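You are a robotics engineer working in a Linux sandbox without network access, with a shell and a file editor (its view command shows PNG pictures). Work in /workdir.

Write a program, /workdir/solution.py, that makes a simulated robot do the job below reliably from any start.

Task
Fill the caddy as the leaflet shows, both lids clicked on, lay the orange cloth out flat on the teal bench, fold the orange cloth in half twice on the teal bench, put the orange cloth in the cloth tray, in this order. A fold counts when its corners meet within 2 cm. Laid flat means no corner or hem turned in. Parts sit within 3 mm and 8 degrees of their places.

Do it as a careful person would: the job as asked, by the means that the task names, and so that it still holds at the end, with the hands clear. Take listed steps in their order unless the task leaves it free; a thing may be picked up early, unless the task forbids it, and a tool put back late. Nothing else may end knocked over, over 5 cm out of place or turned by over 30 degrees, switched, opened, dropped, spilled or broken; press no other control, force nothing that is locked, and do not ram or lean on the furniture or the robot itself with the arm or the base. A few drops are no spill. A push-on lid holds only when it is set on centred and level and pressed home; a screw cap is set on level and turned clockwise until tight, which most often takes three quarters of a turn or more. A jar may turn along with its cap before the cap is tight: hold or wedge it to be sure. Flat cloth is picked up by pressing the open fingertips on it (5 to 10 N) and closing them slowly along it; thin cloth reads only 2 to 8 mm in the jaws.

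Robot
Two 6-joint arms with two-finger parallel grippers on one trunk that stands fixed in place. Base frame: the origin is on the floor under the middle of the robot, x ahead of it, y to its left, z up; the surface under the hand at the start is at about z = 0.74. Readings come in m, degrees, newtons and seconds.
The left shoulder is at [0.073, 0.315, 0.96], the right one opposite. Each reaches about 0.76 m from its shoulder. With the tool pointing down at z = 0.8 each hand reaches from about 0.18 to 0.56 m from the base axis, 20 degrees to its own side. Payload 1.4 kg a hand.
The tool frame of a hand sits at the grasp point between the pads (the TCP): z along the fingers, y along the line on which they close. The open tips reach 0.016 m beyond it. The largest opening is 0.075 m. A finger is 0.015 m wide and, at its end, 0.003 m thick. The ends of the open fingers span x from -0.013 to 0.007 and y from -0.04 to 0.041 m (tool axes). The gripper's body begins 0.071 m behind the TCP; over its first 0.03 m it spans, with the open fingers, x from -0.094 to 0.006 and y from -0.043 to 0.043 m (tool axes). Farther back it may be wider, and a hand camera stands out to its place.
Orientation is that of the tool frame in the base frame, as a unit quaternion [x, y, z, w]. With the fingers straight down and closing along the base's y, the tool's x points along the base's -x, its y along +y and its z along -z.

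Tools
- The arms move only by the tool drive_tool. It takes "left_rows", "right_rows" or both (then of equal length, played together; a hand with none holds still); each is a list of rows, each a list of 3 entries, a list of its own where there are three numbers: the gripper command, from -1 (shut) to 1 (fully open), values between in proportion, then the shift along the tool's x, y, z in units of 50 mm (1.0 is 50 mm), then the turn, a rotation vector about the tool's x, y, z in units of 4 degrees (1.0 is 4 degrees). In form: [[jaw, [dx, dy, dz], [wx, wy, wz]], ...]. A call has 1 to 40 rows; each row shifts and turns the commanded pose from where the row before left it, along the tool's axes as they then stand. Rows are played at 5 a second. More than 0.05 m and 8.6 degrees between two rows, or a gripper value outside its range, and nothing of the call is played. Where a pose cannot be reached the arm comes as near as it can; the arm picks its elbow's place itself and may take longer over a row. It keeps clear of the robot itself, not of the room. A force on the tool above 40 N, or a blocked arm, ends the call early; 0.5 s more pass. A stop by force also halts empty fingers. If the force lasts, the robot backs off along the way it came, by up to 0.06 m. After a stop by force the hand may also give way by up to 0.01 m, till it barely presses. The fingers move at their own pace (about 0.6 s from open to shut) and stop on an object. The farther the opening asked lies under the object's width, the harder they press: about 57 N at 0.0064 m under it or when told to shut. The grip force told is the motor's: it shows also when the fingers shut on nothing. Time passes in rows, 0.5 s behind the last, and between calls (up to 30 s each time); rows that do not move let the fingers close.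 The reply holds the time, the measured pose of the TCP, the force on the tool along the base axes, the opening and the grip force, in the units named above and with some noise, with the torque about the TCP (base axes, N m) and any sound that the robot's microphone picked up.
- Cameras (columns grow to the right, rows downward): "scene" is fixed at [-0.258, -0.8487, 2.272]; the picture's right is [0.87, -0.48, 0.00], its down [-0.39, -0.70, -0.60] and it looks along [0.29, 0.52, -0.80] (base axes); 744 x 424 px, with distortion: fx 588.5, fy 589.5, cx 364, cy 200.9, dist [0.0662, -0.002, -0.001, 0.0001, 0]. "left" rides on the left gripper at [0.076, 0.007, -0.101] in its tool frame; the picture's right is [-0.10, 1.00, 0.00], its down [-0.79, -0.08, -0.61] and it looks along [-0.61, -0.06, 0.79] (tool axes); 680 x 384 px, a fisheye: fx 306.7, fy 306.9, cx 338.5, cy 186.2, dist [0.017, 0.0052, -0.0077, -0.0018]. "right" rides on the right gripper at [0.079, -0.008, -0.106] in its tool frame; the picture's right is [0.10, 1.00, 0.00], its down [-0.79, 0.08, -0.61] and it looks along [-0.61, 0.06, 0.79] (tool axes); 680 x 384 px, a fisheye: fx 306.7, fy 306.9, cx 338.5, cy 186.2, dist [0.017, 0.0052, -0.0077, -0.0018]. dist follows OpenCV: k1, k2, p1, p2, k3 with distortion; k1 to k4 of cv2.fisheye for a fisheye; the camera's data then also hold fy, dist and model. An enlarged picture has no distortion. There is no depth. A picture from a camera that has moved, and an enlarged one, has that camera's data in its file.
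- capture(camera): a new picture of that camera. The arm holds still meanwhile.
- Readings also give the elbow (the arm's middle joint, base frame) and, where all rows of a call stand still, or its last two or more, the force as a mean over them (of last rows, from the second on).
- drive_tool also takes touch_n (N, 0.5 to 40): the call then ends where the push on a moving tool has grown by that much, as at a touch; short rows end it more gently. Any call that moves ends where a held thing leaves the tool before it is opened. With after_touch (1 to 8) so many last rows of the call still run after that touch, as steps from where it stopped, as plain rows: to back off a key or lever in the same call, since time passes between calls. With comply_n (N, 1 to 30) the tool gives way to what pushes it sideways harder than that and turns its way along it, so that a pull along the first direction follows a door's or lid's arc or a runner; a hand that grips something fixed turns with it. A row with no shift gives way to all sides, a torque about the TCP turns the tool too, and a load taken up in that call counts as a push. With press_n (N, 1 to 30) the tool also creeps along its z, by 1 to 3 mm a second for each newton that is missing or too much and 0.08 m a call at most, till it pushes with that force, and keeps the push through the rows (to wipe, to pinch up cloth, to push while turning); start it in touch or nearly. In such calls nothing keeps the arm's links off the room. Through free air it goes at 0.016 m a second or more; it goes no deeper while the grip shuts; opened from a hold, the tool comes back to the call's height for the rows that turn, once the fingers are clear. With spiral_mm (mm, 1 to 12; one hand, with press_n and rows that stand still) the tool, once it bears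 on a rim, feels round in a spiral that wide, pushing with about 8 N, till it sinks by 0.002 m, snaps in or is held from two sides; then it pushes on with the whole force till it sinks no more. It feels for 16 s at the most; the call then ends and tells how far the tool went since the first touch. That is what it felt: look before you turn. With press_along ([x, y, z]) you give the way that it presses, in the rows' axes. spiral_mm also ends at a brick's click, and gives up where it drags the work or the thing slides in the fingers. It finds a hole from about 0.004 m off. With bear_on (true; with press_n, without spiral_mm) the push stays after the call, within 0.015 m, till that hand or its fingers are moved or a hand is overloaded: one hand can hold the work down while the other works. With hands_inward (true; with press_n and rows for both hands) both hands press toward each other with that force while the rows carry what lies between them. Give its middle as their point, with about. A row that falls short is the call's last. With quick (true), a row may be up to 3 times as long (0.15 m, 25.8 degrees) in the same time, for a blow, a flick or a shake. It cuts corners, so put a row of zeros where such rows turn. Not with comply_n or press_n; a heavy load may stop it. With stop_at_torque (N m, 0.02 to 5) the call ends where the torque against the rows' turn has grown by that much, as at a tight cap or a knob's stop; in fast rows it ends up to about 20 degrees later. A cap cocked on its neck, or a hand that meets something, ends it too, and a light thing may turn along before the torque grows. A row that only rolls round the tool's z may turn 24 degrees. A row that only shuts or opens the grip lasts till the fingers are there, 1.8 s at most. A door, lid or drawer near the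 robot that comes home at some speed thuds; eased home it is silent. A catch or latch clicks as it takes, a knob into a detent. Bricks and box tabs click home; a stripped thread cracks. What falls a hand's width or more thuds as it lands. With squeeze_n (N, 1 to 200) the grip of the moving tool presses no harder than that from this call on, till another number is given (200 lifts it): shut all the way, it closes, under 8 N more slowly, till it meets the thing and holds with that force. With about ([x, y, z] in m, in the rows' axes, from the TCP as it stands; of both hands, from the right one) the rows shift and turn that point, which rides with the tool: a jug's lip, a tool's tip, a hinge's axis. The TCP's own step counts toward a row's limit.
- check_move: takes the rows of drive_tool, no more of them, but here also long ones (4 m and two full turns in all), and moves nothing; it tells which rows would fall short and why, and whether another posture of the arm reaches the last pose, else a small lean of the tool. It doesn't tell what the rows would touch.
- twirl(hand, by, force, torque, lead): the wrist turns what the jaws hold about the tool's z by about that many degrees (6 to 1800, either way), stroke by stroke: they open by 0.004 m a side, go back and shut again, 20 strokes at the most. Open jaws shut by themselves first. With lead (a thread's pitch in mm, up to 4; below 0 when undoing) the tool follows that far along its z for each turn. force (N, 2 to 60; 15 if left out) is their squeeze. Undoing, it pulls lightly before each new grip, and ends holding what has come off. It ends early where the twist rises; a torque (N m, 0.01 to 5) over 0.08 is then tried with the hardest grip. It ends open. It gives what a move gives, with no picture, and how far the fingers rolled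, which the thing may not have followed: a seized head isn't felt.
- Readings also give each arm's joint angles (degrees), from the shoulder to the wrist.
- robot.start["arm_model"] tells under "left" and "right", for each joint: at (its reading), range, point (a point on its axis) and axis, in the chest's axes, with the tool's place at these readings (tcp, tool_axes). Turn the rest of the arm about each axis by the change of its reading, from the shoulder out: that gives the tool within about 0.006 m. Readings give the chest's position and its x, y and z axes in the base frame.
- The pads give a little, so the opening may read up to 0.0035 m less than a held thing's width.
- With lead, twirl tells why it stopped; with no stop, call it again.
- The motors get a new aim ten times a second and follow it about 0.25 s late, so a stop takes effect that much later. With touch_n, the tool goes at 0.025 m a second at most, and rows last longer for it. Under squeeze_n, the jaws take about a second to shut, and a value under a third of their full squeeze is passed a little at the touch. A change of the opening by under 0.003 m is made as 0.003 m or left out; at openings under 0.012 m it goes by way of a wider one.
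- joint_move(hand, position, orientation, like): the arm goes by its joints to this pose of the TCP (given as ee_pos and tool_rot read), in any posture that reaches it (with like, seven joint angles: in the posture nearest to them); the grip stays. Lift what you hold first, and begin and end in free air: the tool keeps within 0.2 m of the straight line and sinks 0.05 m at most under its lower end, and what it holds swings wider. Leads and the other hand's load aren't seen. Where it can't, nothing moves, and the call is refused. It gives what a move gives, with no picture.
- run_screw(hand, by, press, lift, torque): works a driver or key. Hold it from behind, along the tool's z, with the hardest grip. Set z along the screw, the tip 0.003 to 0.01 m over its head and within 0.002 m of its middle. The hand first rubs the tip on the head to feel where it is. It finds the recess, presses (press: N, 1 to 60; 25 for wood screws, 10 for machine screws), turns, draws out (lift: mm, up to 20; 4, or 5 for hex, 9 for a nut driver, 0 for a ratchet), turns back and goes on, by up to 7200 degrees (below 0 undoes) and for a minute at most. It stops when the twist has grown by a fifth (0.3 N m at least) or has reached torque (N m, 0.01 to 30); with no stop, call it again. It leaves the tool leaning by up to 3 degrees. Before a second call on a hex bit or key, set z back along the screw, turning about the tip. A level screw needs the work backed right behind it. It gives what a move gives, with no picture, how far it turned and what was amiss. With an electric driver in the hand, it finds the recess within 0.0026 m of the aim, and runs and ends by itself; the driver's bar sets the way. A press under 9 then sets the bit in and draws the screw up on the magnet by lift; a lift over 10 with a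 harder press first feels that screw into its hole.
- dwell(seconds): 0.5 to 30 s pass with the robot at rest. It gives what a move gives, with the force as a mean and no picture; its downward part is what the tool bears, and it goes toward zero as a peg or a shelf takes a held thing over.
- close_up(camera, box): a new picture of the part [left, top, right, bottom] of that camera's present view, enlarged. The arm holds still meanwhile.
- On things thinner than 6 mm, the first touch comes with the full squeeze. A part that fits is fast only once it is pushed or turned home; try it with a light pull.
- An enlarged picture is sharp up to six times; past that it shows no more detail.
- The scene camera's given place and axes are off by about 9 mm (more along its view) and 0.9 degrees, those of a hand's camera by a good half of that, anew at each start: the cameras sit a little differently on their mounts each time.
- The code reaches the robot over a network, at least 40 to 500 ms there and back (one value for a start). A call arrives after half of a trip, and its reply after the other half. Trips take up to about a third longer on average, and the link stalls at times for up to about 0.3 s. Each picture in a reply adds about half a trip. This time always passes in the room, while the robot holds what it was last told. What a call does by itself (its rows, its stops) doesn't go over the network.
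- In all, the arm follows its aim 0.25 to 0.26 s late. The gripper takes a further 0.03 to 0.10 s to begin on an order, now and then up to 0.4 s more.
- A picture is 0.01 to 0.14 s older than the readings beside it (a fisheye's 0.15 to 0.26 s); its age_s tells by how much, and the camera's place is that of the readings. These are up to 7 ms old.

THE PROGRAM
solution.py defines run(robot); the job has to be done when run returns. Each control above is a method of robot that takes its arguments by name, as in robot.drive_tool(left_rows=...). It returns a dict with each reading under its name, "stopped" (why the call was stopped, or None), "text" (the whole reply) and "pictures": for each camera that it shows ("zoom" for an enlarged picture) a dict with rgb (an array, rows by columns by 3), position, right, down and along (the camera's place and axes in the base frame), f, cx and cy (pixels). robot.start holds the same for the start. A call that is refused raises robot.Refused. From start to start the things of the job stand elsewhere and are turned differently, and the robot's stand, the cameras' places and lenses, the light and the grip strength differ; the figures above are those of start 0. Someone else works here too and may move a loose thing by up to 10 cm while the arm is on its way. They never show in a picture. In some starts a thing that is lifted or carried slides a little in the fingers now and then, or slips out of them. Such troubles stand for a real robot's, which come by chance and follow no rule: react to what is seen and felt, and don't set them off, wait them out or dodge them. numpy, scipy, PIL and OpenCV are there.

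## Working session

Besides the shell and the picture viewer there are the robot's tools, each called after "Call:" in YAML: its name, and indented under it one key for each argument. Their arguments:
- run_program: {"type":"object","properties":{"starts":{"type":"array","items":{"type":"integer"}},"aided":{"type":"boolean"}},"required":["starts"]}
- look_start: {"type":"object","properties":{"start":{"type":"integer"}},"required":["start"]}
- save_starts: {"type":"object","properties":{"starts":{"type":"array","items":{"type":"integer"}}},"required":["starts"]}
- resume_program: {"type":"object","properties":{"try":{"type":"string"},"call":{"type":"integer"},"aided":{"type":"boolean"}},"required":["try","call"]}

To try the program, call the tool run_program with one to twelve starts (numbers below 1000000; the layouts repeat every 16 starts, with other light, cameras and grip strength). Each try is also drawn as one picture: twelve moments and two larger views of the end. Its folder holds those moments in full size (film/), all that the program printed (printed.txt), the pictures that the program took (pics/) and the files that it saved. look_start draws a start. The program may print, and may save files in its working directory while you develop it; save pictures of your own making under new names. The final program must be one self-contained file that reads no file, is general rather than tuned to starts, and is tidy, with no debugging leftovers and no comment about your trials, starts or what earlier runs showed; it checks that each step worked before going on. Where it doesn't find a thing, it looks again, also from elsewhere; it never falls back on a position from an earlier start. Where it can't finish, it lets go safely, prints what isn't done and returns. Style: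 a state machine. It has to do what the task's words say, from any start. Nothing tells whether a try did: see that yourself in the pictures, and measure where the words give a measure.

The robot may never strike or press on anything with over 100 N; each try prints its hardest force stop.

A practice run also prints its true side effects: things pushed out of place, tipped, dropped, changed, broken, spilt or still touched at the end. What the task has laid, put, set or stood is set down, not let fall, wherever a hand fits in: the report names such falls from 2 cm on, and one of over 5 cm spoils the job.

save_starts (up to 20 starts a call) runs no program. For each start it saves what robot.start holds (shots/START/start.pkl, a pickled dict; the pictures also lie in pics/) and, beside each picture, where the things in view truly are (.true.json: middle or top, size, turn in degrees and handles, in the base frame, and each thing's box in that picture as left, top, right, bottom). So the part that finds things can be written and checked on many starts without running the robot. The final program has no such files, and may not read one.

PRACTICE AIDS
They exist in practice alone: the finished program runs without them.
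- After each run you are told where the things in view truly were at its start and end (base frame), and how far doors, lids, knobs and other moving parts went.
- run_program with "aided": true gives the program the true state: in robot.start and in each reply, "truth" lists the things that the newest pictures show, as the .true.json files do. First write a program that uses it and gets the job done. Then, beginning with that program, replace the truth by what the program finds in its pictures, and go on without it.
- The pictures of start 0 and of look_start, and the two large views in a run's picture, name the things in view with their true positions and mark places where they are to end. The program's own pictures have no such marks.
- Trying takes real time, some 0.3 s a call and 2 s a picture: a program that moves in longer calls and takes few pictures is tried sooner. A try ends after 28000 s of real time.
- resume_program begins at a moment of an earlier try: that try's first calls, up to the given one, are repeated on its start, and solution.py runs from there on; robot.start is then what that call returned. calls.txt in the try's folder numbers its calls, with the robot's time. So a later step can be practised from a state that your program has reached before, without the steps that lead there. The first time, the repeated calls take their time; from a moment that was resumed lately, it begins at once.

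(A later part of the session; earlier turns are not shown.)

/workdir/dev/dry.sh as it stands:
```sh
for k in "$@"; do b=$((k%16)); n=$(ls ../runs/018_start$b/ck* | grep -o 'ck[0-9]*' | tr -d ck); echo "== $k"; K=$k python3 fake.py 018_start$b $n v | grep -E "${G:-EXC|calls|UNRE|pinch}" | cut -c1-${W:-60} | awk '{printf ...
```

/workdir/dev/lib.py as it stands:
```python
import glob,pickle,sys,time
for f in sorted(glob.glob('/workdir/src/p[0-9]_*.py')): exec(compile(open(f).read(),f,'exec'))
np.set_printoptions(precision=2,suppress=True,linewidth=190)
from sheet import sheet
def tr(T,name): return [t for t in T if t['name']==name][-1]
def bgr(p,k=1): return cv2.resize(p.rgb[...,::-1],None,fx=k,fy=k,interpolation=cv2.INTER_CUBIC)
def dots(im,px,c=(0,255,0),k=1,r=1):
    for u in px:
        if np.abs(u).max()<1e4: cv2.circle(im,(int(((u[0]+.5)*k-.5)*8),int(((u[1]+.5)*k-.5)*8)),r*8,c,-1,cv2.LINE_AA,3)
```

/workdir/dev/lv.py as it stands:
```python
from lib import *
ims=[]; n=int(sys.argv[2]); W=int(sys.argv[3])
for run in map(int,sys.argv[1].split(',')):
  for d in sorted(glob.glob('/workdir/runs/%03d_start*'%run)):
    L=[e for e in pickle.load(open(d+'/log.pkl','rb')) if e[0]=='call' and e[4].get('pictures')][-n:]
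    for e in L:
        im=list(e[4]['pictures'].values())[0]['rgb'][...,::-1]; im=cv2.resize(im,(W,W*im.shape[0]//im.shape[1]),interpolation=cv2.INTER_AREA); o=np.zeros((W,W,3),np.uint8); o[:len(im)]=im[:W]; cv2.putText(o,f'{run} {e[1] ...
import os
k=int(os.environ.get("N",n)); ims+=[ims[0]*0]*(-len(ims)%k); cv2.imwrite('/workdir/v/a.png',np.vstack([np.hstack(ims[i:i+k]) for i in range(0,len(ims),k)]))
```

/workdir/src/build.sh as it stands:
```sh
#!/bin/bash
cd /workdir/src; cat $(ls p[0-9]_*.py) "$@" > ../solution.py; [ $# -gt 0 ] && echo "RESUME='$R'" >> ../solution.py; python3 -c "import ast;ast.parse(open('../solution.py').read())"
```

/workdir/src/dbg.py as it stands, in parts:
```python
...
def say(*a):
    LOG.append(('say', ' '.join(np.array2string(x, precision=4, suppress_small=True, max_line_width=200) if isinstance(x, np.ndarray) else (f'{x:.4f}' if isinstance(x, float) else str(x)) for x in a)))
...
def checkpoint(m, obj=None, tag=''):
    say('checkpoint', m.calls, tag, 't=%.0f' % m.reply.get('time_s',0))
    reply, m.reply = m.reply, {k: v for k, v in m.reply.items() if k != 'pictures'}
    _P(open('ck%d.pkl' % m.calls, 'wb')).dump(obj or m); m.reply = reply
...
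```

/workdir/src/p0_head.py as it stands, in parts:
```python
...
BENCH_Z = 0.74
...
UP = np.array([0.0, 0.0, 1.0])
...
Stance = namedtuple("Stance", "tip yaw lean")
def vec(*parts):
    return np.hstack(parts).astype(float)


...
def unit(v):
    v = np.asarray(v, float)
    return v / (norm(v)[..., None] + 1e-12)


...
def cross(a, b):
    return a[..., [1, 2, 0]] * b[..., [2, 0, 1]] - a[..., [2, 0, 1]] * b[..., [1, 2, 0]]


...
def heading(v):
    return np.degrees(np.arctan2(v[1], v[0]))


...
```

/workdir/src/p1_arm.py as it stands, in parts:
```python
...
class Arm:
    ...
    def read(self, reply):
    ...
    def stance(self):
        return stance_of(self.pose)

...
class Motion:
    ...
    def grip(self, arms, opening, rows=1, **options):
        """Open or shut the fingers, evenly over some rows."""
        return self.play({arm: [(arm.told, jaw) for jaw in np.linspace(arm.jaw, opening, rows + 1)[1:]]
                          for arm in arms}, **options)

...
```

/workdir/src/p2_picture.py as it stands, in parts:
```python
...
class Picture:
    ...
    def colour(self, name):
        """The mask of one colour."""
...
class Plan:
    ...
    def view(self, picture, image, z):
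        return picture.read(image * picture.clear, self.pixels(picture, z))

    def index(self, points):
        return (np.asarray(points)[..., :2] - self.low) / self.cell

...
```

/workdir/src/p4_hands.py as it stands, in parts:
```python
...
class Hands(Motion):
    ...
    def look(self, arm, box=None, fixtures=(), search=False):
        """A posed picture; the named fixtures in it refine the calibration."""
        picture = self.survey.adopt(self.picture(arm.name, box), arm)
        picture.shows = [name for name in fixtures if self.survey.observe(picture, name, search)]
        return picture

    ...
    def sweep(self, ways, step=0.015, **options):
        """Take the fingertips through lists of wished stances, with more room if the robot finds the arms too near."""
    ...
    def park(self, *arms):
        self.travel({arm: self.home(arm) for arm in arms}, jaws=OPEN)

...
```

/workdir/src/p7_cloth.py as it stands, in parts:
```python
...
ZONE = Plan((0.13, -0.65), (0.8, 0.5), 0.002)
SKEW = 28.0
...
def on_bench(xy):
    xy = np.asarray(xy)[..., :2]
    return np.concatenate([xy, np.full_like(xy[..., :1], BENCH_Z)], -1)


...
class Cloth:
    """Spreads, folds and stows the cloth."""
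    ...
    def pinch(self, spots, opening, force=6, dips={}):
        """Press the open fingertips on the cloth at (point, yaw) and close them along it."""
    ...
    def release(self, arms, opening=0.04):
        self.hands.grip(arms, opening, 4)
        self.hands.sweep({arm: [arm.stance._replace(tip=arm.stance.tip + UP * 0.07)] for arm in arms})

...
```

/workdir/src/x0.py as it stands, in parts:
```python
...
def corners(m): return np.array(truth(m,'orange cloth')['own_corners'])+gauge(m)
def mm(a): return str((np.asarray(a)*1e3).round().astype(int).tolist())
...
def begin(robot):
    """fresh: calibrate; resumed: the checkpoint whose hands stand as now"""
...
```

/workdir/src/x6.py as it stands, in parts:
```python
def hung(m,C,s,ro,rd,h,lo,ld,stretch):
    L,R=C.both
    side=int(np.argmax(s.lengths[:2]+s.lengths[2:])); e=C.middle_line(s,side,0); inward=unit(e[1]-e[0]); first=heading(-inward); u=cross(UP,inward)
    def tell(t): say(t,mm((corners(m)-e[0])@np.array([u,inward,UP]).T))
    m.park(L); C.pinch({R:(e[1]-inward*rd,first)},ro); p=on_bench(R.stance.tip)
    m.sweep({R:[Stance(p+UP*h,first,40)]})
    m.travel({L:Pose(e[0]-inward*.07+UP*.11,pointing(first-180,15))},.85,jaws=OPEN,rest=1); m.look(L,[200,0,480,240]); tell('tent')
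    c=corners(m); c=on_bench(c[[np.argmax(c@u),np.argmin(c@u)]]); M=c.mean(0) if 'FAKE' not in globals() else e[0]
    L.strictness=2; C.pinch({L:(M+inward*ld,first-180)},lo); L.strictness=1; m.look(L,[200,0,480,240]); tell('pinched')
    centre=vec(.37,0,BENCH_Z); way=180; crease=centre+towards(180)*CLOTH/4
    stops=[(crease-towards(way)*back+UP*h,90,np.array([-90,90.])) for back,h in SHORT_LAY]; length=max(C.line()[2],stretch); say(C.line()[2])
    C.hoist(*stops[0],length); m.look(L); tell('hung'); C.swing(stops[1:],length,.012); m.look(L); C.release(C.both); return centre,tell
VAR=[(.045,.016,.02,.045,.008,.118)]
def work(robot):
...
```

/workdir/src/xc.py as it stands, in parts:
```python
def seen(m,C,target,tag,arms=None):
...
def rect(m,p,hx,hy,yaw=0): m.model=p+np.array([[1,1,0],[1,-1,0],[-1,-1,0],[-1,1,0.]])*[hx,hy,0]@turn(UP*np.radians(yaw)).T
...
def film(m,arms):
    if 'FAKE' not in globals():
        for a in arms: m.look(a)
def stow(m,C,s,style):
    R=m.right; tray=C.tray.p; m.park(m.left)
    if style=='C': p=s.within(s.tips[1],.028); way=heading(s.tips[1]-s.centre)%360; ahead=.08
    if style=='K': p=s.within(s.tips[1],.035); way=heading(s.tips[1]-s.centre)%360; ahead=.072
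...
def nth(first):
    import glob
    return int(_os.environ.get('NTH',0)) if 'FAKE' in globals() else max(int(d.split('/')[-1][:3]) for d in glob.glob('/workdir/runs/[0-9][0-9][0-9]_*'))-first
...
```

Call:
resume_program:
  try: "042_start20"
  call: 110
  aided: true

```text
start 20: the program ran to its end; ended at 338 s after 35 calls; force stops 0; side effects: none; picture: runs/047_start20/film.png
truly, at the start (base frame, m): blue pump dispenser middle [0.353, 0.221, 0.777], turned -99.0 degrees; white swab tube middle [0.337, 0.405, 0.779], turned -62.0 degrees; yellow cleaner dropper middle [0.336, 0.497, 0.785], turned -129.0 degrees; red dust blower middle [0.235, 0.38, 0.79], turned -4.0 degrees; steel dispenser lid middle [0.251, 0.295, 0.747], turned -146.0 degrees; green tube lid middle [0.488, 0.452, 0.747], turned 153.0 degrees; orange cloth middle [0.409, -0.073, 0.757], its own corners [[0.433, -0.067, 0.741], [0.447, -0.13, 0.74], [0.293, -0.056, 0.741], [0.367, 0.072, 0.742]], 31% lying open; teal bench top [0.49, 0.05, 0.74], turned -90.0 degrees; cloth tray top [0.385, -0.35, 0.744], turned -90.0 degrees; cleaning caddy middle [0.485, 0.31, 0.753], turned -90.0 degrees; leaflet middle [0.649, 0.372, 0.873], turned -93.0 degrees; cloth tray middle [0.385, -0.35, 0.752], turned -90.0 degrees
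truly, at the end (base frame, m): blue pump dispenser middle [0.353, 0.221, 0.777], turned -99.0 degrees; white swab tube middle [0.337, 0.405, 0.779], turned -62.0 degrees; yellow cleaner dropper middle [0.336, 0.497, 0.785], turned -129.0 degrees; red dust blower middle [0.235, 0.38, 0.79], turned -4.0 degrees; steel dispenser lid middle [0.251, 0.295, 0.747], turned -146.0 degrees; green tube lid middle [0.488, 0.452, 0.747], turned 153.0 degrees; orange cloth middle [0.374, -0.035, 0.749], its own corners [[0.419, 0.08, 0.741], [0.481, -0.122, 0.747], [0.441, -0.071, 0.741], [0.399, 0.091, 0.749]], 33% lying open; teal bench top [0.49, 0.05, 0.74], turned -90.0 degrees; cloth tray top [0.385, -0.35, 0.744], turned -90.0 degrees; cloth tray middle [0.385, -0.35, 0.752], turned -90.0 degrees; cleaning caddy middle [0.485, 0.31, 0.753], turned -90.0 degrees
```

```bash
cd /workdir/dev; cat ../runs/047*/say.txt | cut -c1-200; N=4 python3 lv.py 47 8 350; python3 -c "
import cv2,os,numpy as np
a=cv2.imread('../v/a.png')[:350]; os.system('python3 fv.py 47 350 fold2'); b=cv2.imread('../v/a.png')[:,:350]; cv2.imwrite('../v/a.png',np.hstack([a,b]))"
```

```text
(0.045, 0.016, 0.02, 0.045, 0.008, 0.118)
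  pinch 120 r 118/117/-1 w3.0 [0, 0, -2]
tent [[146, 24, 5], [158, 22, 11], [-145, 11, 5], [-130, 7, 8]]
  pinch 130 l -62/-63/16 w7.7 [-4, -1, 0]
pinched [[118, 13, 5], [137, 10, 11], [-140, 8, 5], [-104, 2, 9]]
0.1149
hung [[120, -32, 60], [99, 63, 5], [14, 64, 3], [120, -51, 72]]
  drop 136 l -90/28 w7.4 [296, 56, 753] r 90/32 w2.0 [296, -59, 752]
fold2 145 open 0.3300 top 0.7770 A0.32 len [126, 269, 315, 132] span [136, 83, 143, 121] miss [132, 143, 4, 7] gaps [211, 228]
end [[25, -99, 1], [-13, 109, 7], [-25, 45, 1], [13, -118, 9]]
checkpoint 145  t=0
```

View /workdir/v/a.png

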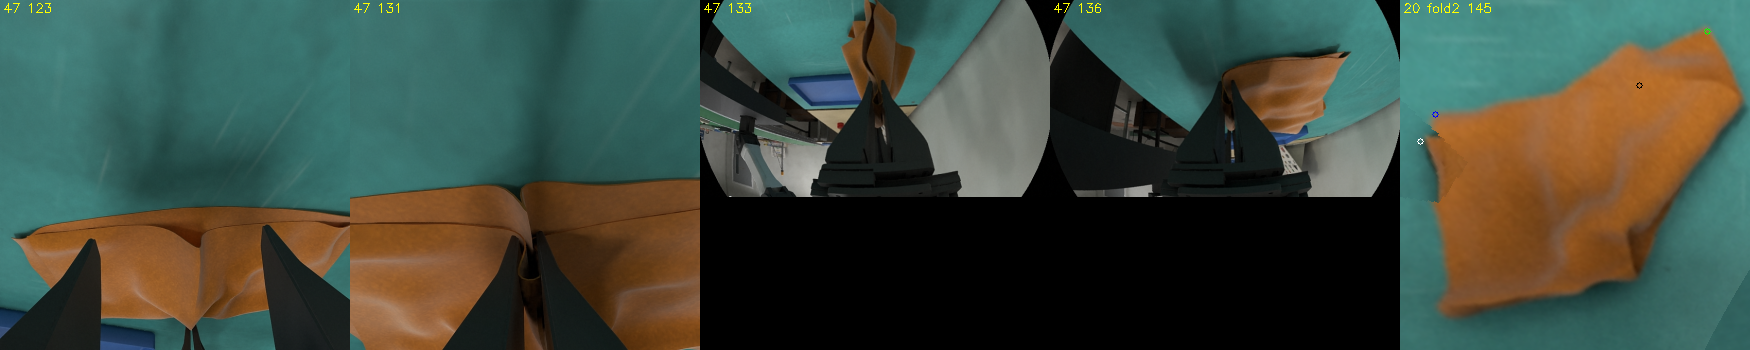

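```bash
cd /workdir/src; python3 - <<'E'
s=open('x6.py').read()
s=s.replace("rest=1); m.look(L,[200,0,480,240]); tell('tent')","rest=1); pic=m.look(L); tell('tent')")
a=s.index("    c=corners(m); c=on_bench"); b=s.index("    L.strictness=2")
s=s[:a]+"""    M=e[0]
    if 'FAKE' not in globals():
        P=(on_bench(ZONE.xy[ZONE.view(pic,pic.colour('orange'),BENCH_Z+.002)>.5])-e[0])@np.array([u,inward]).T; B=P[P[:,1]<.045]; u0=(B[:,0].min()+B[:,0].max())/2
        M=e[0]+u*u0+inward*P[np.abs(P[:,0]-u0)<.015,1].min(); say('M',mm((M-e[0])@np.array([u,inward]).T),mm([B[:,0].min(),B[:,0].max()]))
"""+s[b:]
s=s.replace("VAR=[(.045,.016,.02,.045,.008,.118)]","VAR=[(.045,.016,.02,.045,.005,.118),(.035,.016,.035,.05,.007,.118)]").replace('nth(47)','nth(48)')
open('x6.py','w').write(s)
E
cat > ../dev/cv.sh <<'E'
#!/bin/bash
# cv.sh RUNS nlast first count W tag : some own pictures + top view, a row a run
cd /workdir/dev; i=0
for r in ${1//,/ }; do N=$2 python3 lv.py $r $2 $5; cp ../v/a.png /tmp/p$i.png; python3 fv.py $r $5 $6 2>/dev/null && cp ../v/a.png /tmp/q$i.png || rm -f /tmp/q$i.png; i=$((i+1)); done
python3 -c "
import cv2,os,numpy as np
W=$5; R=[]
for i in range($i):
    a=cv2.imread(f'/tmp/p{i}.png')[:W,$3*W:($3+$4)*W]; b=cv2.imread(f'/tmp/q{i}.png')[:W,:W] if os.path.exists(f'/tmp/q{i}.png') else a[:,:W]*0; R.append(np.hstack([a,b]))
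cv2.imwrite('../v/a.png',np.vstack(R))"
E
R=042_start20/ck110 ./build.sh dbg.py x0.py xc.py x6.py
```

```text
(no output)
```

Call:
resume_program:
  try: "042_start20"
  call: 110
  aided: true

```text
start 20: the program ran to its end; ended at 341 s after 39 calls; force stops 0; side effects: none; picture: runs/048_start20/film.png
truly, at the start (base frame, m): blue pump dispenser middle [0.353, 0.221, 0.777], turned -99.0 degrees; white swab tube middle [0.337, 0.405, 0.779], turned -62.0 degrees; yellow cleaner dropper middle [0.336, 0.497, 0.785], turned -129.0 degrees; red dust blower middle [0.235, 0.38, 0.79], turned -4.0 degrees; steel dispenser lid middle [0.251, 0.295, 0.747], turned -146.0 degrees; green tube lid middle [0.488, 0.452, 0.747], turned 153.0 degrees; orange cloth middle [0.409, -0.073, 0.757], its own corners [[0.433, -0.067, 0.741], [0.447, -0.13, 0.74], [0.293, -0.056, 0.741], [0.367, 0.072, 0.742]], 31% lying open; teal bench top [0.49, 0.05, 0.74], turned -90.0 degrees; cloth tray top [0.385, -0.35, 0.744], turned -90.0 degrees; cleaning caddy middle [0.485, 0.31, 0.753], turned -90.0 degrees; leaflet middle [0.649, 0.372, 0.873], turned -93.0 degrees; cloth tray middle [0.385, -0.35, 0.752], turned -90.0 degrees
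truly, at the end (base frame, m): blue pump dispenser middle [0.353, 0.221, 0.777], turned -99.0 degrees; white swab tube middle [0.337, 0.405, 0.779], turned -62.0 degrees; yellow cleaner dropper middle [0.336, 0.497, 0.785], turned -129.0 degrees; red dust blower middle [0.235, 0.38, 0.79], turned -4.0 degrees; steel dispenser lid middle [0.251, 0.295, 0.747], turned -146.0 degrees; green tube lid middle [0.488, 0.452, 0.747], turned 153.0 degrees; orange cloth middle [0.349, 0.001, 0.748], its own corners [[0.386, 0.087, 0.742], [0.432, 0.071, 0.749], [0.421, 0.076, 0.741], [0.349, 0.065, 0.741]], 26% lying open; teal bench top [0.49, 0.05, 0.74], turned -90.0 degrees; cloth tray top [0.385, -0.35, 0.744], turned -90.0 degrees; cloth tray middle [0.385, -0.35, 0.752], turned -90.0 degrees; cleaning caddy middle [0.485, 0.31, 0.753], turned -90.0 degrees
```

Call:
resume_program:
  try: "042_start20"
  call: 110
  aided: true

```text
start 20: the program ran to its end; ended at 342 s after 40 calls; force stops 0; side effects: none; picture: runs/049_start20/film.png
truly, at the start (base frame, m): blue pump dispenser middle [0.353, 0.221, 0.777], turned -99.0 degrees; white swab tube middle [0.337, 0.405, 0.779], turned -62.0 degrees; yellow cleaner dropper middle [0.336, 0.497, 0.785], turned -129.0 degrees; red dust blower middle [0.235, 0.38, 0.79], turned -4.0 degrees; steel dispenser lid middle [0.251, 0.295, 0.747], turned -146.0 degrees; green tube lid middle [0.488, 0.452, 0.747], turned 153.0 degrees; orange cloth middle [0.409, -0.073, 0.757], its own corners [[0.433, -0.067, 0.741], [0.447, -0.13, 0.74], [0.293, -0.056, 0.741], [0.367, 0.072, 0.742]], 31% lying open; teal bench top [0.49, 0.05, 0.74], turned -90.0 degrees; cloth tray top [0.385,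 -0.35, 0.744], turned -90.0 degrees; cleaning caddy middle [0.485, 0.31, 0.753], turned -90.0 degrees; leaflet middle [0.649, 0.372, 0.873], turned -93.0 degrees; cloth tray middle [0.385, -0.35, 0.752], turned -90.0 degrees
truly, at the end (base frame, m): blue pump dispenser middle [0.353, 0.221, 0.777], turned -99.0 degrees; white swab tube middle [0.337, 0.405, 0.779], turned -62.0 degrees; yellow cleaner dropper middle [0.336, 0.497, 0.785], turned -129.0 degrees; red dust blower middle [0.235, 0.38, 0.79], turned -4.0 degrees; steel dispenser lid middle [0.251, 0.295, 0.747], turned -146.0 degrees; green tube lid middle [0.488, 0.452, 0.747], turned 153.0 degrees; orange cloth middle [0.377, -0.038, 0.75], its own corners [[0.417, 0.078, 0.741], [0.481, -0.102, 0.751], [0.439, -0.108, 0.741], [0.368, 0.041, 0.742]], 30% lying open; teal bench top [0.49, 0.05, 0.74], turned -90.0 degrees; cloth tray top [0.385, -0.35, 0.744], turned -90.0 degrees; cloth tray middle [0.385, -0.35, 0.752], turned -90.0 degrees; cleaning caddy middle [0.485, 0.31, 0.753], turned -90.0 degrees
```

```bash
cd /workdir/dev; cat ../runs/04[89]*/say.txt | cut -c1-200; bash cv.sh 48,49 7 0 3 350 fold2
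```

```text
(0.045, 0.016, 0.02, 0.045, 0.005, 0.118)
  pinch 119 r 118/117/0 w3.2 [1, -1, -2]
tent [[141, 23, 5], [155, 22, 11], [-140, 14, 5], [-126, 10, 9]]
M [8, 8] [-135, 150]
  pinch 133 l -62/-63/7 w1.9 [-2, 2, 0]
pinched [[115, 13, 5], [143, 14, 11], [-128, 5, 5], [-97, 3, 5]]
0.1291
hung [[157, -36, 102], [162, -22, 55], [138, -29, 53], [134, -22, 90]]
  drop 140 l -90/24 w1.9 [297, 62, 751] r 90/27 w2.0 [297, -66, 754]
fold2 149 open 0.2600 top 0.7770 A0.25 len [137, 159, 143, 177] span [98, 102, 111, 105] miss [85, 154, 127, 2] gaps [73, 84]
end [[-1, -121, 2], [33, -85, 9], [25, -95, 1], [-44, -118, 1]]
checkpoint 149  t=0
(0.035, 0.016, 0.035, 0.05, 0.007, 0.118)
  pinch 120 r 118/117/0 w2.8 [1, 2, -3]
tent [[138, 24, 5], [157, 23, 10], [-142, 16, 5], [-127, 13, 8]]
M [7, 1] [-136, 149]
  pinch 132 l -62/-62/7 w8.4 [-1, 1, 0]
pinched [[120, 16, 3], [143, 13, 11], [-130, 6, 4], [-106, 3, 4]]
0.1356
hung [[96, -36, 75], [113, 55, 8], [-15, 73, 5], [65, -22, 90]]
  drop 141 l -90/24 w8.2 [294, 64, 752] r 90/24 w2.0 [299, -67, 753]
fold2 150 open 0.3000 top 0.7780 A0.30 len [122, 218, 239, 132] span [120, 84, 144, 116] miss [89, 137, 39, 3] gaps [187, 191]
end [[23, -98, 1], [-4, 91, 11], [-44, 77, 1], [-38, -88, 2]]
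checkpoint 150  t=0
```

```bash
cd /workdir/dev; bash cv.sh 48,49 7 0 3 350 fold2
```

```text
(no output)
```

View /workdir/v/a.png

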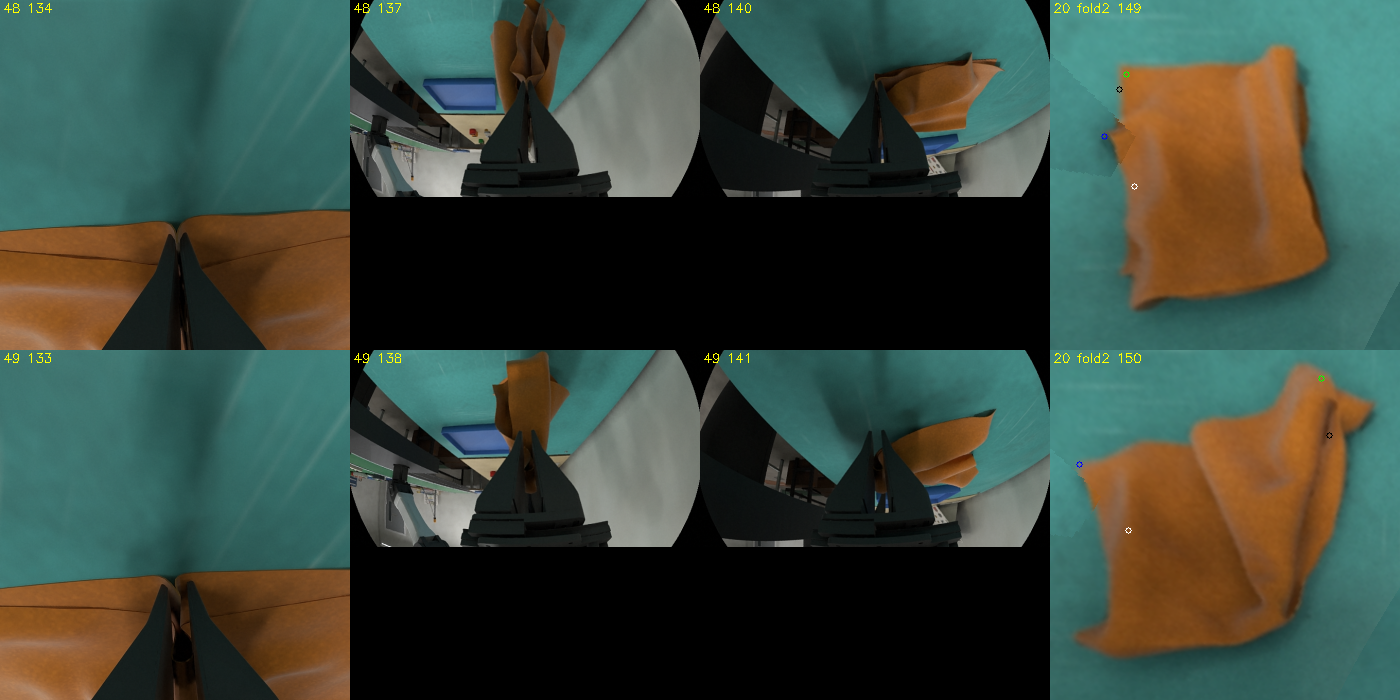

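```bash
cd /workdir/src; cat > x6.py <<'E'

def lift(m,C,s,depth=.016,opening=.06,apex=.13,spins=(-90,90),ky=0,kd=(.02,.008),ko=.04):
    side=int(np.argmin(s.lengths[:2]+s.lengths[2:])); side+=2*(s.middles[side+2][0]<s.middles[side][0])
    (f,f2),(k,k2)=[s.corners[list(p)] for p in sorted([(side,(side+3)%4),((side+1)%4,(side+2)%4)],key=lambda p:-s.corners[p[0]][1])]
    u=unit(s.middles[(side+2)%4]-s.middles[side]); v=cross(UP,u); H=heading(u); L,R=C.both
    m.park(R); L.strictness=5; C.pinch({L:(f+unit(u-v)*depth,H-45)},opening); L.strictness=1
    m.sweep({L:[L.stance._replace(tip=L.stance.tip+UP*.012)]}); R.strictness=4; C.pinch({R:(k+u*kd[0]+v*kd[1],H+ky)},ko); R.strictness=L.strictness=2
    mid=on_bench(L.stance.tip+R.stance.tip)/2; starts={L:mid+v*.066,R:mid-v*.066}; yaws=dict(zip(C.both,H+np.array(spins)))
    m.sweep({a:[Stance(starts[a]+UP*apex*g,a.stance.yaw+(yaws[a]-a.stance.yaw)*g,0) for g in (.3,1)] for a in C.both},.012,rest=1); film(m,C.both)
    c=corners(m); F=on_bench(c[np.argsort(-c@u)[:2]].mean(0)) if 'FAKE' not in globals() else f2-u*.08
    m.apex=(u,v,H,F,starts,yaws,apex); checkpoint(m)
def lay(m,C,mode,short,low=.016):
    u,v,H,F,starts,yaws,apex=m.apex; L,R=C.both
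    def tell(t): say(t,mm((corners(m)-F)@np.array([u,v,UP]).T))
    ends={L:F-v*.01-u*short,R:F-v*.142-u*short}
    m.sweep({a:[Stance(starts[a]+(ends[a]-starts[a])*f+UP*h,yaws[a],0) for f,h in ((.2,.8*apex),(.6,.04),(1,low))] for a in C.both},.01,rest=1)
    m.look(R); tell('laid')
    if mode=='spin':
        m.grip([R],.04,4); m.sweep({R:[R.stance._replace(tip=R.stance.tip+UP*.07)]}); m.park(R); L.strictness=4
        m.sweep({L:[Stance(F-v*.01-u*.025+UP*.03,H-150,0),Stance(F-v*.01-u*.012+UP*low,H-150,0)]},.01,rest=1); m.look(L); tell('spun'); C.release([L])
    if mode=='stroke':
        m.grip(C.both,.014,2); m.sweep({a:[a.stance._replace(tip=ends[a]+u*d+UP*h) for d,h in ((.025,.02),(.06,.03),(.075,.05))] for a in C.both},.008,rest=1); m.look(R); tell('stroked'); C.release(C.both)
    return F-(u+v)*.076,tell
VAR=[('stroke',.065),('spin',.05)]
def work(robot):
    m=begin(robot); C=Cloth(m); v=VAR[nth(50)]; say(v)
    if not hasattr(m,'s1'): rect(m,vec(.46,-.07,.74),.15,.075,SKEW); m.s1=seen(m,C,C.site,'fold1')
    if not hasattr(m,'apex'): lift(m,C,m.s1)
    c,tell=lay(m,C,*v); rect(m,c,.075,.075); s=seen(m,C,c,'fold2'); tell('end'); checkpoint(m)
E
R=042_start20/ck110 ./build.sh dbg.py x0.py xc.py x6.py; cd ../dev; for n in 0 1; do NTH=$n G="EXC|UNR|calls|pinch |drop|np" W=120 bash dry.sh 4 | cut -c1-900; done
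```

```text
== 4
EXC Trouble('the hands would meet') | calls 22 t 42 |   pinch 44 l -17/-17/-1 w2.0 [-2, 8, -17] |   pinch 52 r 28/28/-0 w2.0 [-2, -1, -9] | EXC Trouble('the hands would meet') [('work', 1451), ('lift', 1432), ('sweep', 1000), ('_course', 991), ('stances', 966) | 
== 4
EXC Trouble('the hands would meet') | calls 22 t 42 |   pinch 44 l -17/-17/-1 w2.0 [-2, 8, -17] |   pinch 52 r 28/28/-0 w2.0 [-2, -1, -9] | EXC Trouble('the hands would meet') [('work', 1451), ('lift', 1432), ('sweep', 1000), ('_course', 991), ('stances', 966) | 
```

Call:
resume_program:
  try: "042_start20"
  call: 110
  aided: true

```text
start 20: the program ran to its end; ended at 296 s after 16 calls; force stops 0; side effects: wiping cloth is still touched; picture: runs/050_start20/film.png
truly, at the start (base frame, m): blue pump dispenser middle [0.353, 0.221, 0.777], turned -99.0 degrees; white swab tube middle [0.337, 0.405, 0.779], turned -62.0 degrees; yellow cleaner dropper middle [0.336, 0.497, 0.785], turned -129.0 degrees; red dust blower middle [0.235, 0.38, 0.79], turned -4.0 degrees; steel dispenser lid middle [0.251, 0.295, 0.747], turned -146.0 degrees; green tube lid middle [0.488, 0.452, 0.747], turned 153.0 degrees; orange cloth middle [0.409, -0.073, 0.757], its own corners [[0.433, -0.067, 0.741], [0.447, -0.13, 0.74], [0.293, -0.056, 0.741], [0.367, 0.072, 0.742]], 31% lying open; teal bench top [0.49, 0.05, 0.74], turned -90.0 degrees; cloth tray top [0.385, -0.35, 0.744], turned -90.0 degrees; cleaning caddy middle [0.485, 0.31, 0.753], turned -90.0 degrees; leaflet middle [0.649, 0.372, 0.873], turned -93.0 degrees; cloth tray middle [0.385, -0.35, 0.752], turned -90.0 degrees
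truly, at the end (base frame, m): blue pump dispenser middle [0.353, 0.221, 0.777], turned -99.0 degrees; yellow cleaner dropper middle [0.336, 0.497, 0.785], turned -129.0 degrees; green tube lid middle [0.488, 0.452, 0.747], turned 153.0 degrees; orange cloth middle [0.47, -0.085, 0.746], its own corners [[0.571, 0.049, 0.745], [0.577, 0.046, 0.744], [0.319, -0.085, 0.747], [0.315, -0.081, 0.751]], 46% lying open; teal bench top [0.49, 0.05, 0.74], turned -90.0 degrees; cloth tray top [0.385, -0.35, 0.744], turned -90.0 degrees; cloth tray middle [0.385, -0.35, 0.752], turned -90.0 degrees; cleaning caddy middle [0.485, 0.31, 0.753], turned -90.0 degrees
EXC Trouble('the hands would meet')
```

Call:
resume_program:
  try: "042_start20"
  call: 110
  aided: true

```text
start 20: the program ran to its end; ended at 305 s after 20 calls; force stops 0; side effects: wiping cloth is still touched; picture: runs/051_start20/film.png
truly, at the start (base frame, m): blue pump dispenser middle [0.353, 0.221, 0.777], turned -99.0 degrees; white swab tube middle [0.337, 0.405, 0.779], turned -62.0 degrees; yellow cleaner dropper middle [0.336, 0.497, 0.785], turned -129.0 degrees; red dust blower middle [0.235, 0.38, 0.79], turned -4.0 degrees; steel dispenser lid middle [0.251, 0.295, 0.747], turned -146.0 degrees; green tube lid middle [0.488, 0.452, 0.747], turned 153.0 degrees; orange cloth middle [0.409, -0.073, 0.757], its own corners [[0.433, -0.067, 0.741], [0.447, -0.13, 0.74], [0.293, -0.056, 0.741], [0.367, 0.072, 0.742]], 31% lying open; teal bench top [0.49, 0.05, 0.74], turned -90.0 degrees; cloth tray top [0.385, -0.35, 0.744], turned -90.0 degrees; cleaning caddy middle [0.485, 0.31, 0.753], turned -90.0 degrees; leaflet middle [0.649, 0.372, 0.873], turned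 -93.0 degrees; cloth tray middle [0.385, -0.35, 0.752], turned -90.0 degrees
truly, at the end (base frame, m): blue pump dispenser middle [0.353, 0.221, 0.777], turned -99.0 degrees; yellow cleaner dropper middle [0.336, 0.497, 0.785], turned -129.0 degrees; green tube lid middle [0.488, 0.452, 0.747], turned 153.0 degrees; orange cloth middle [0.469, -0.088, 0.747], its own corners [[0.566, 0.048, 0.745], [0.577, 0.043, 0.744], [0.315, -0.09, 0.762], [0.319, -0.092, 0.754]], 46% lying open; teal bench top [0.49, 0.05, 0.74], turned -90.0 degrees; cloth tray top [0.385, -0.35, 0.744], turned -90.0 degrees; cloth tray middle [0.385, -0.35, 0.752], turned -90.0 degrees; cleaning caddy middle [0.485, 0.31, 0.753], turned -90.0 degrees
EXC Trouble('the hands would meet')
```

```bash
cd /workdir/dev; cat ../runs/05[01]*/say.txt | cut -c1-200; bash cv.sh 50,51 6 0 2 460 fold2
```

```text
('stroke', 0.065)
  pinch 118 l -20/-20/0 w3.0 [0, -1, -1]
  pinch 126 r 25/31/12 w1.8 [-5, 6, -2]
EXC Trouble('the hands would meet') [('work', 1451), ('lift', 1432), ('sweep', 1000), ('_course', 991), ('stances', 966), ('_pair', 977)]
('spin', 0.05)
  pinch 120 l -20/-20/-0 w2.9 [-2, -1, -1]
  pinch 130 r 25/31/13 w2.6 [0, 3, -1]
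EXC Trouble('the hands would meet') [('work', 1451), ('lift', 1432), ('sweep', 1000), ('_course', 991), ('stances', 966), ('_pair', 977)]Traceback (most recent call last):
  File "/workdir/dev/lv.py", line 9, in <module>
    k=int(os.environ.get("N",n)); ims+=[ims[0]*0]*(-len(ims)%k); cv2.imwrite('/workdir/v/a.png',np.vstack([np.hstack(ims[i:i+k]) for i in range(0,len(ims),k)]))
                                        ~~~^^^
IndexError: list index out of range
Traceback (most recent call last):
  File "/workdir/dev/lv.py", line 9, in <module>
    k=int(os.environ.get("N",n)); ims+=[ims[0]*0]*(-len(ims)%k); cv2.imwrite('/workdir/v/a.png',np.vstack([np.hstack(ims[i:i+k]) for i in range(0,len(ims),k)]))
                                        ~~~^^^
IndexError: list index out of range
```

```bash
cd /workdir/src; ls -la; wc -l *.py; cat build.sh
```

```text
total 148
drwxr-xr-x 2 agent agent  4096 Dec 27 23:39 .
drwxr-xr-x 9 agent agent  4096 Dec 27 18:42 ..
-rwxr-xr-x 1 agent agent   193 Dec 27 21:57 build.sh
-rw-r--r-- 1 agent agent  2681 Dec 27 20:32 dbg.py
-rw-r--r-- 1 agent agent  3328 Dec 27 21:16 p0_head.py
-rw-r--r-- 1 agent agent 17869 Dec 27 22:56 p1_arm.py
-rw-r--r-- 1 agent agent  9397 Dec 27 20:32 p2_picture.py
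-rw-r--r-- 1 agent agent 11931 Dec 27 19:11 p3_survey.py
-rw-r--r-- 1 agent agent 12815 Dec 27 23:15 p4_hands.py
-rw-r--r-- 1 agent agent 10896 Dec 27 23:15 p7_cloth.py
-rw-r--r-- 1 agent agent  1182 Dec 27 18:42 t1.py
-rw-r--r-- 1 agent agent  1068 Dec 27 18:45 t2.py
-rw-r--r-- 1 agent agent  1283 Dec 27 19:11 t3.py
-rw-r--r-- 1 agent agent  1434 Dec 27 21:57 x0.py
-rw-r--r-- 1 agent agent   507 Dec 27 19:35 x1.py
-rw-r--r-- 1 agent agent  1018 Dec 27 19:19 x2.py
-rw-r--r-- 1 agent agent  9909 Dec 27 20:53 x3.py
-rw-r--r-- 1 agent agent  2176 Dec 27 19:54 x4.py
-rw-r--r-- 1 agent agent   365 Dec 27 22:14 x5.py
-rw-r--r-- 1 agent agent  2343 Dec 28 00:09 x6.py
-rw-r--r-- 1 agent agent  1912 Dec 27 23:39 x7.py
-rw-r--r-- 1 agent agent  3052 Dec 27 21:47 xc.py
   50 dbg.py
  134 p0_head.py
  354 p1_arm.py
  191 p2_picture.py
  213 p3_survey.py
  220 p4_hands.py
  193 p7_cloth.py
   17 t1.py
   17 t2.py
   20 t3.py
   23 x0.py
    8 x1.py
   11 x2.py
  131 x3.py
   31 x4.py
    6 x5.py
   29 x6.py
   22 x7.py
   45 xc.py
 1715 total
#!/bin/bash
cd /workdir/src; cat $(ls p[0-9]_*.py) "$@" > ../solution.py; [ $# -gt 0 ] && echo "RESUME='$R'" >> ../solution.py; python3 -c "import ast;ast.parse(open('../solution.py').read())"
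```

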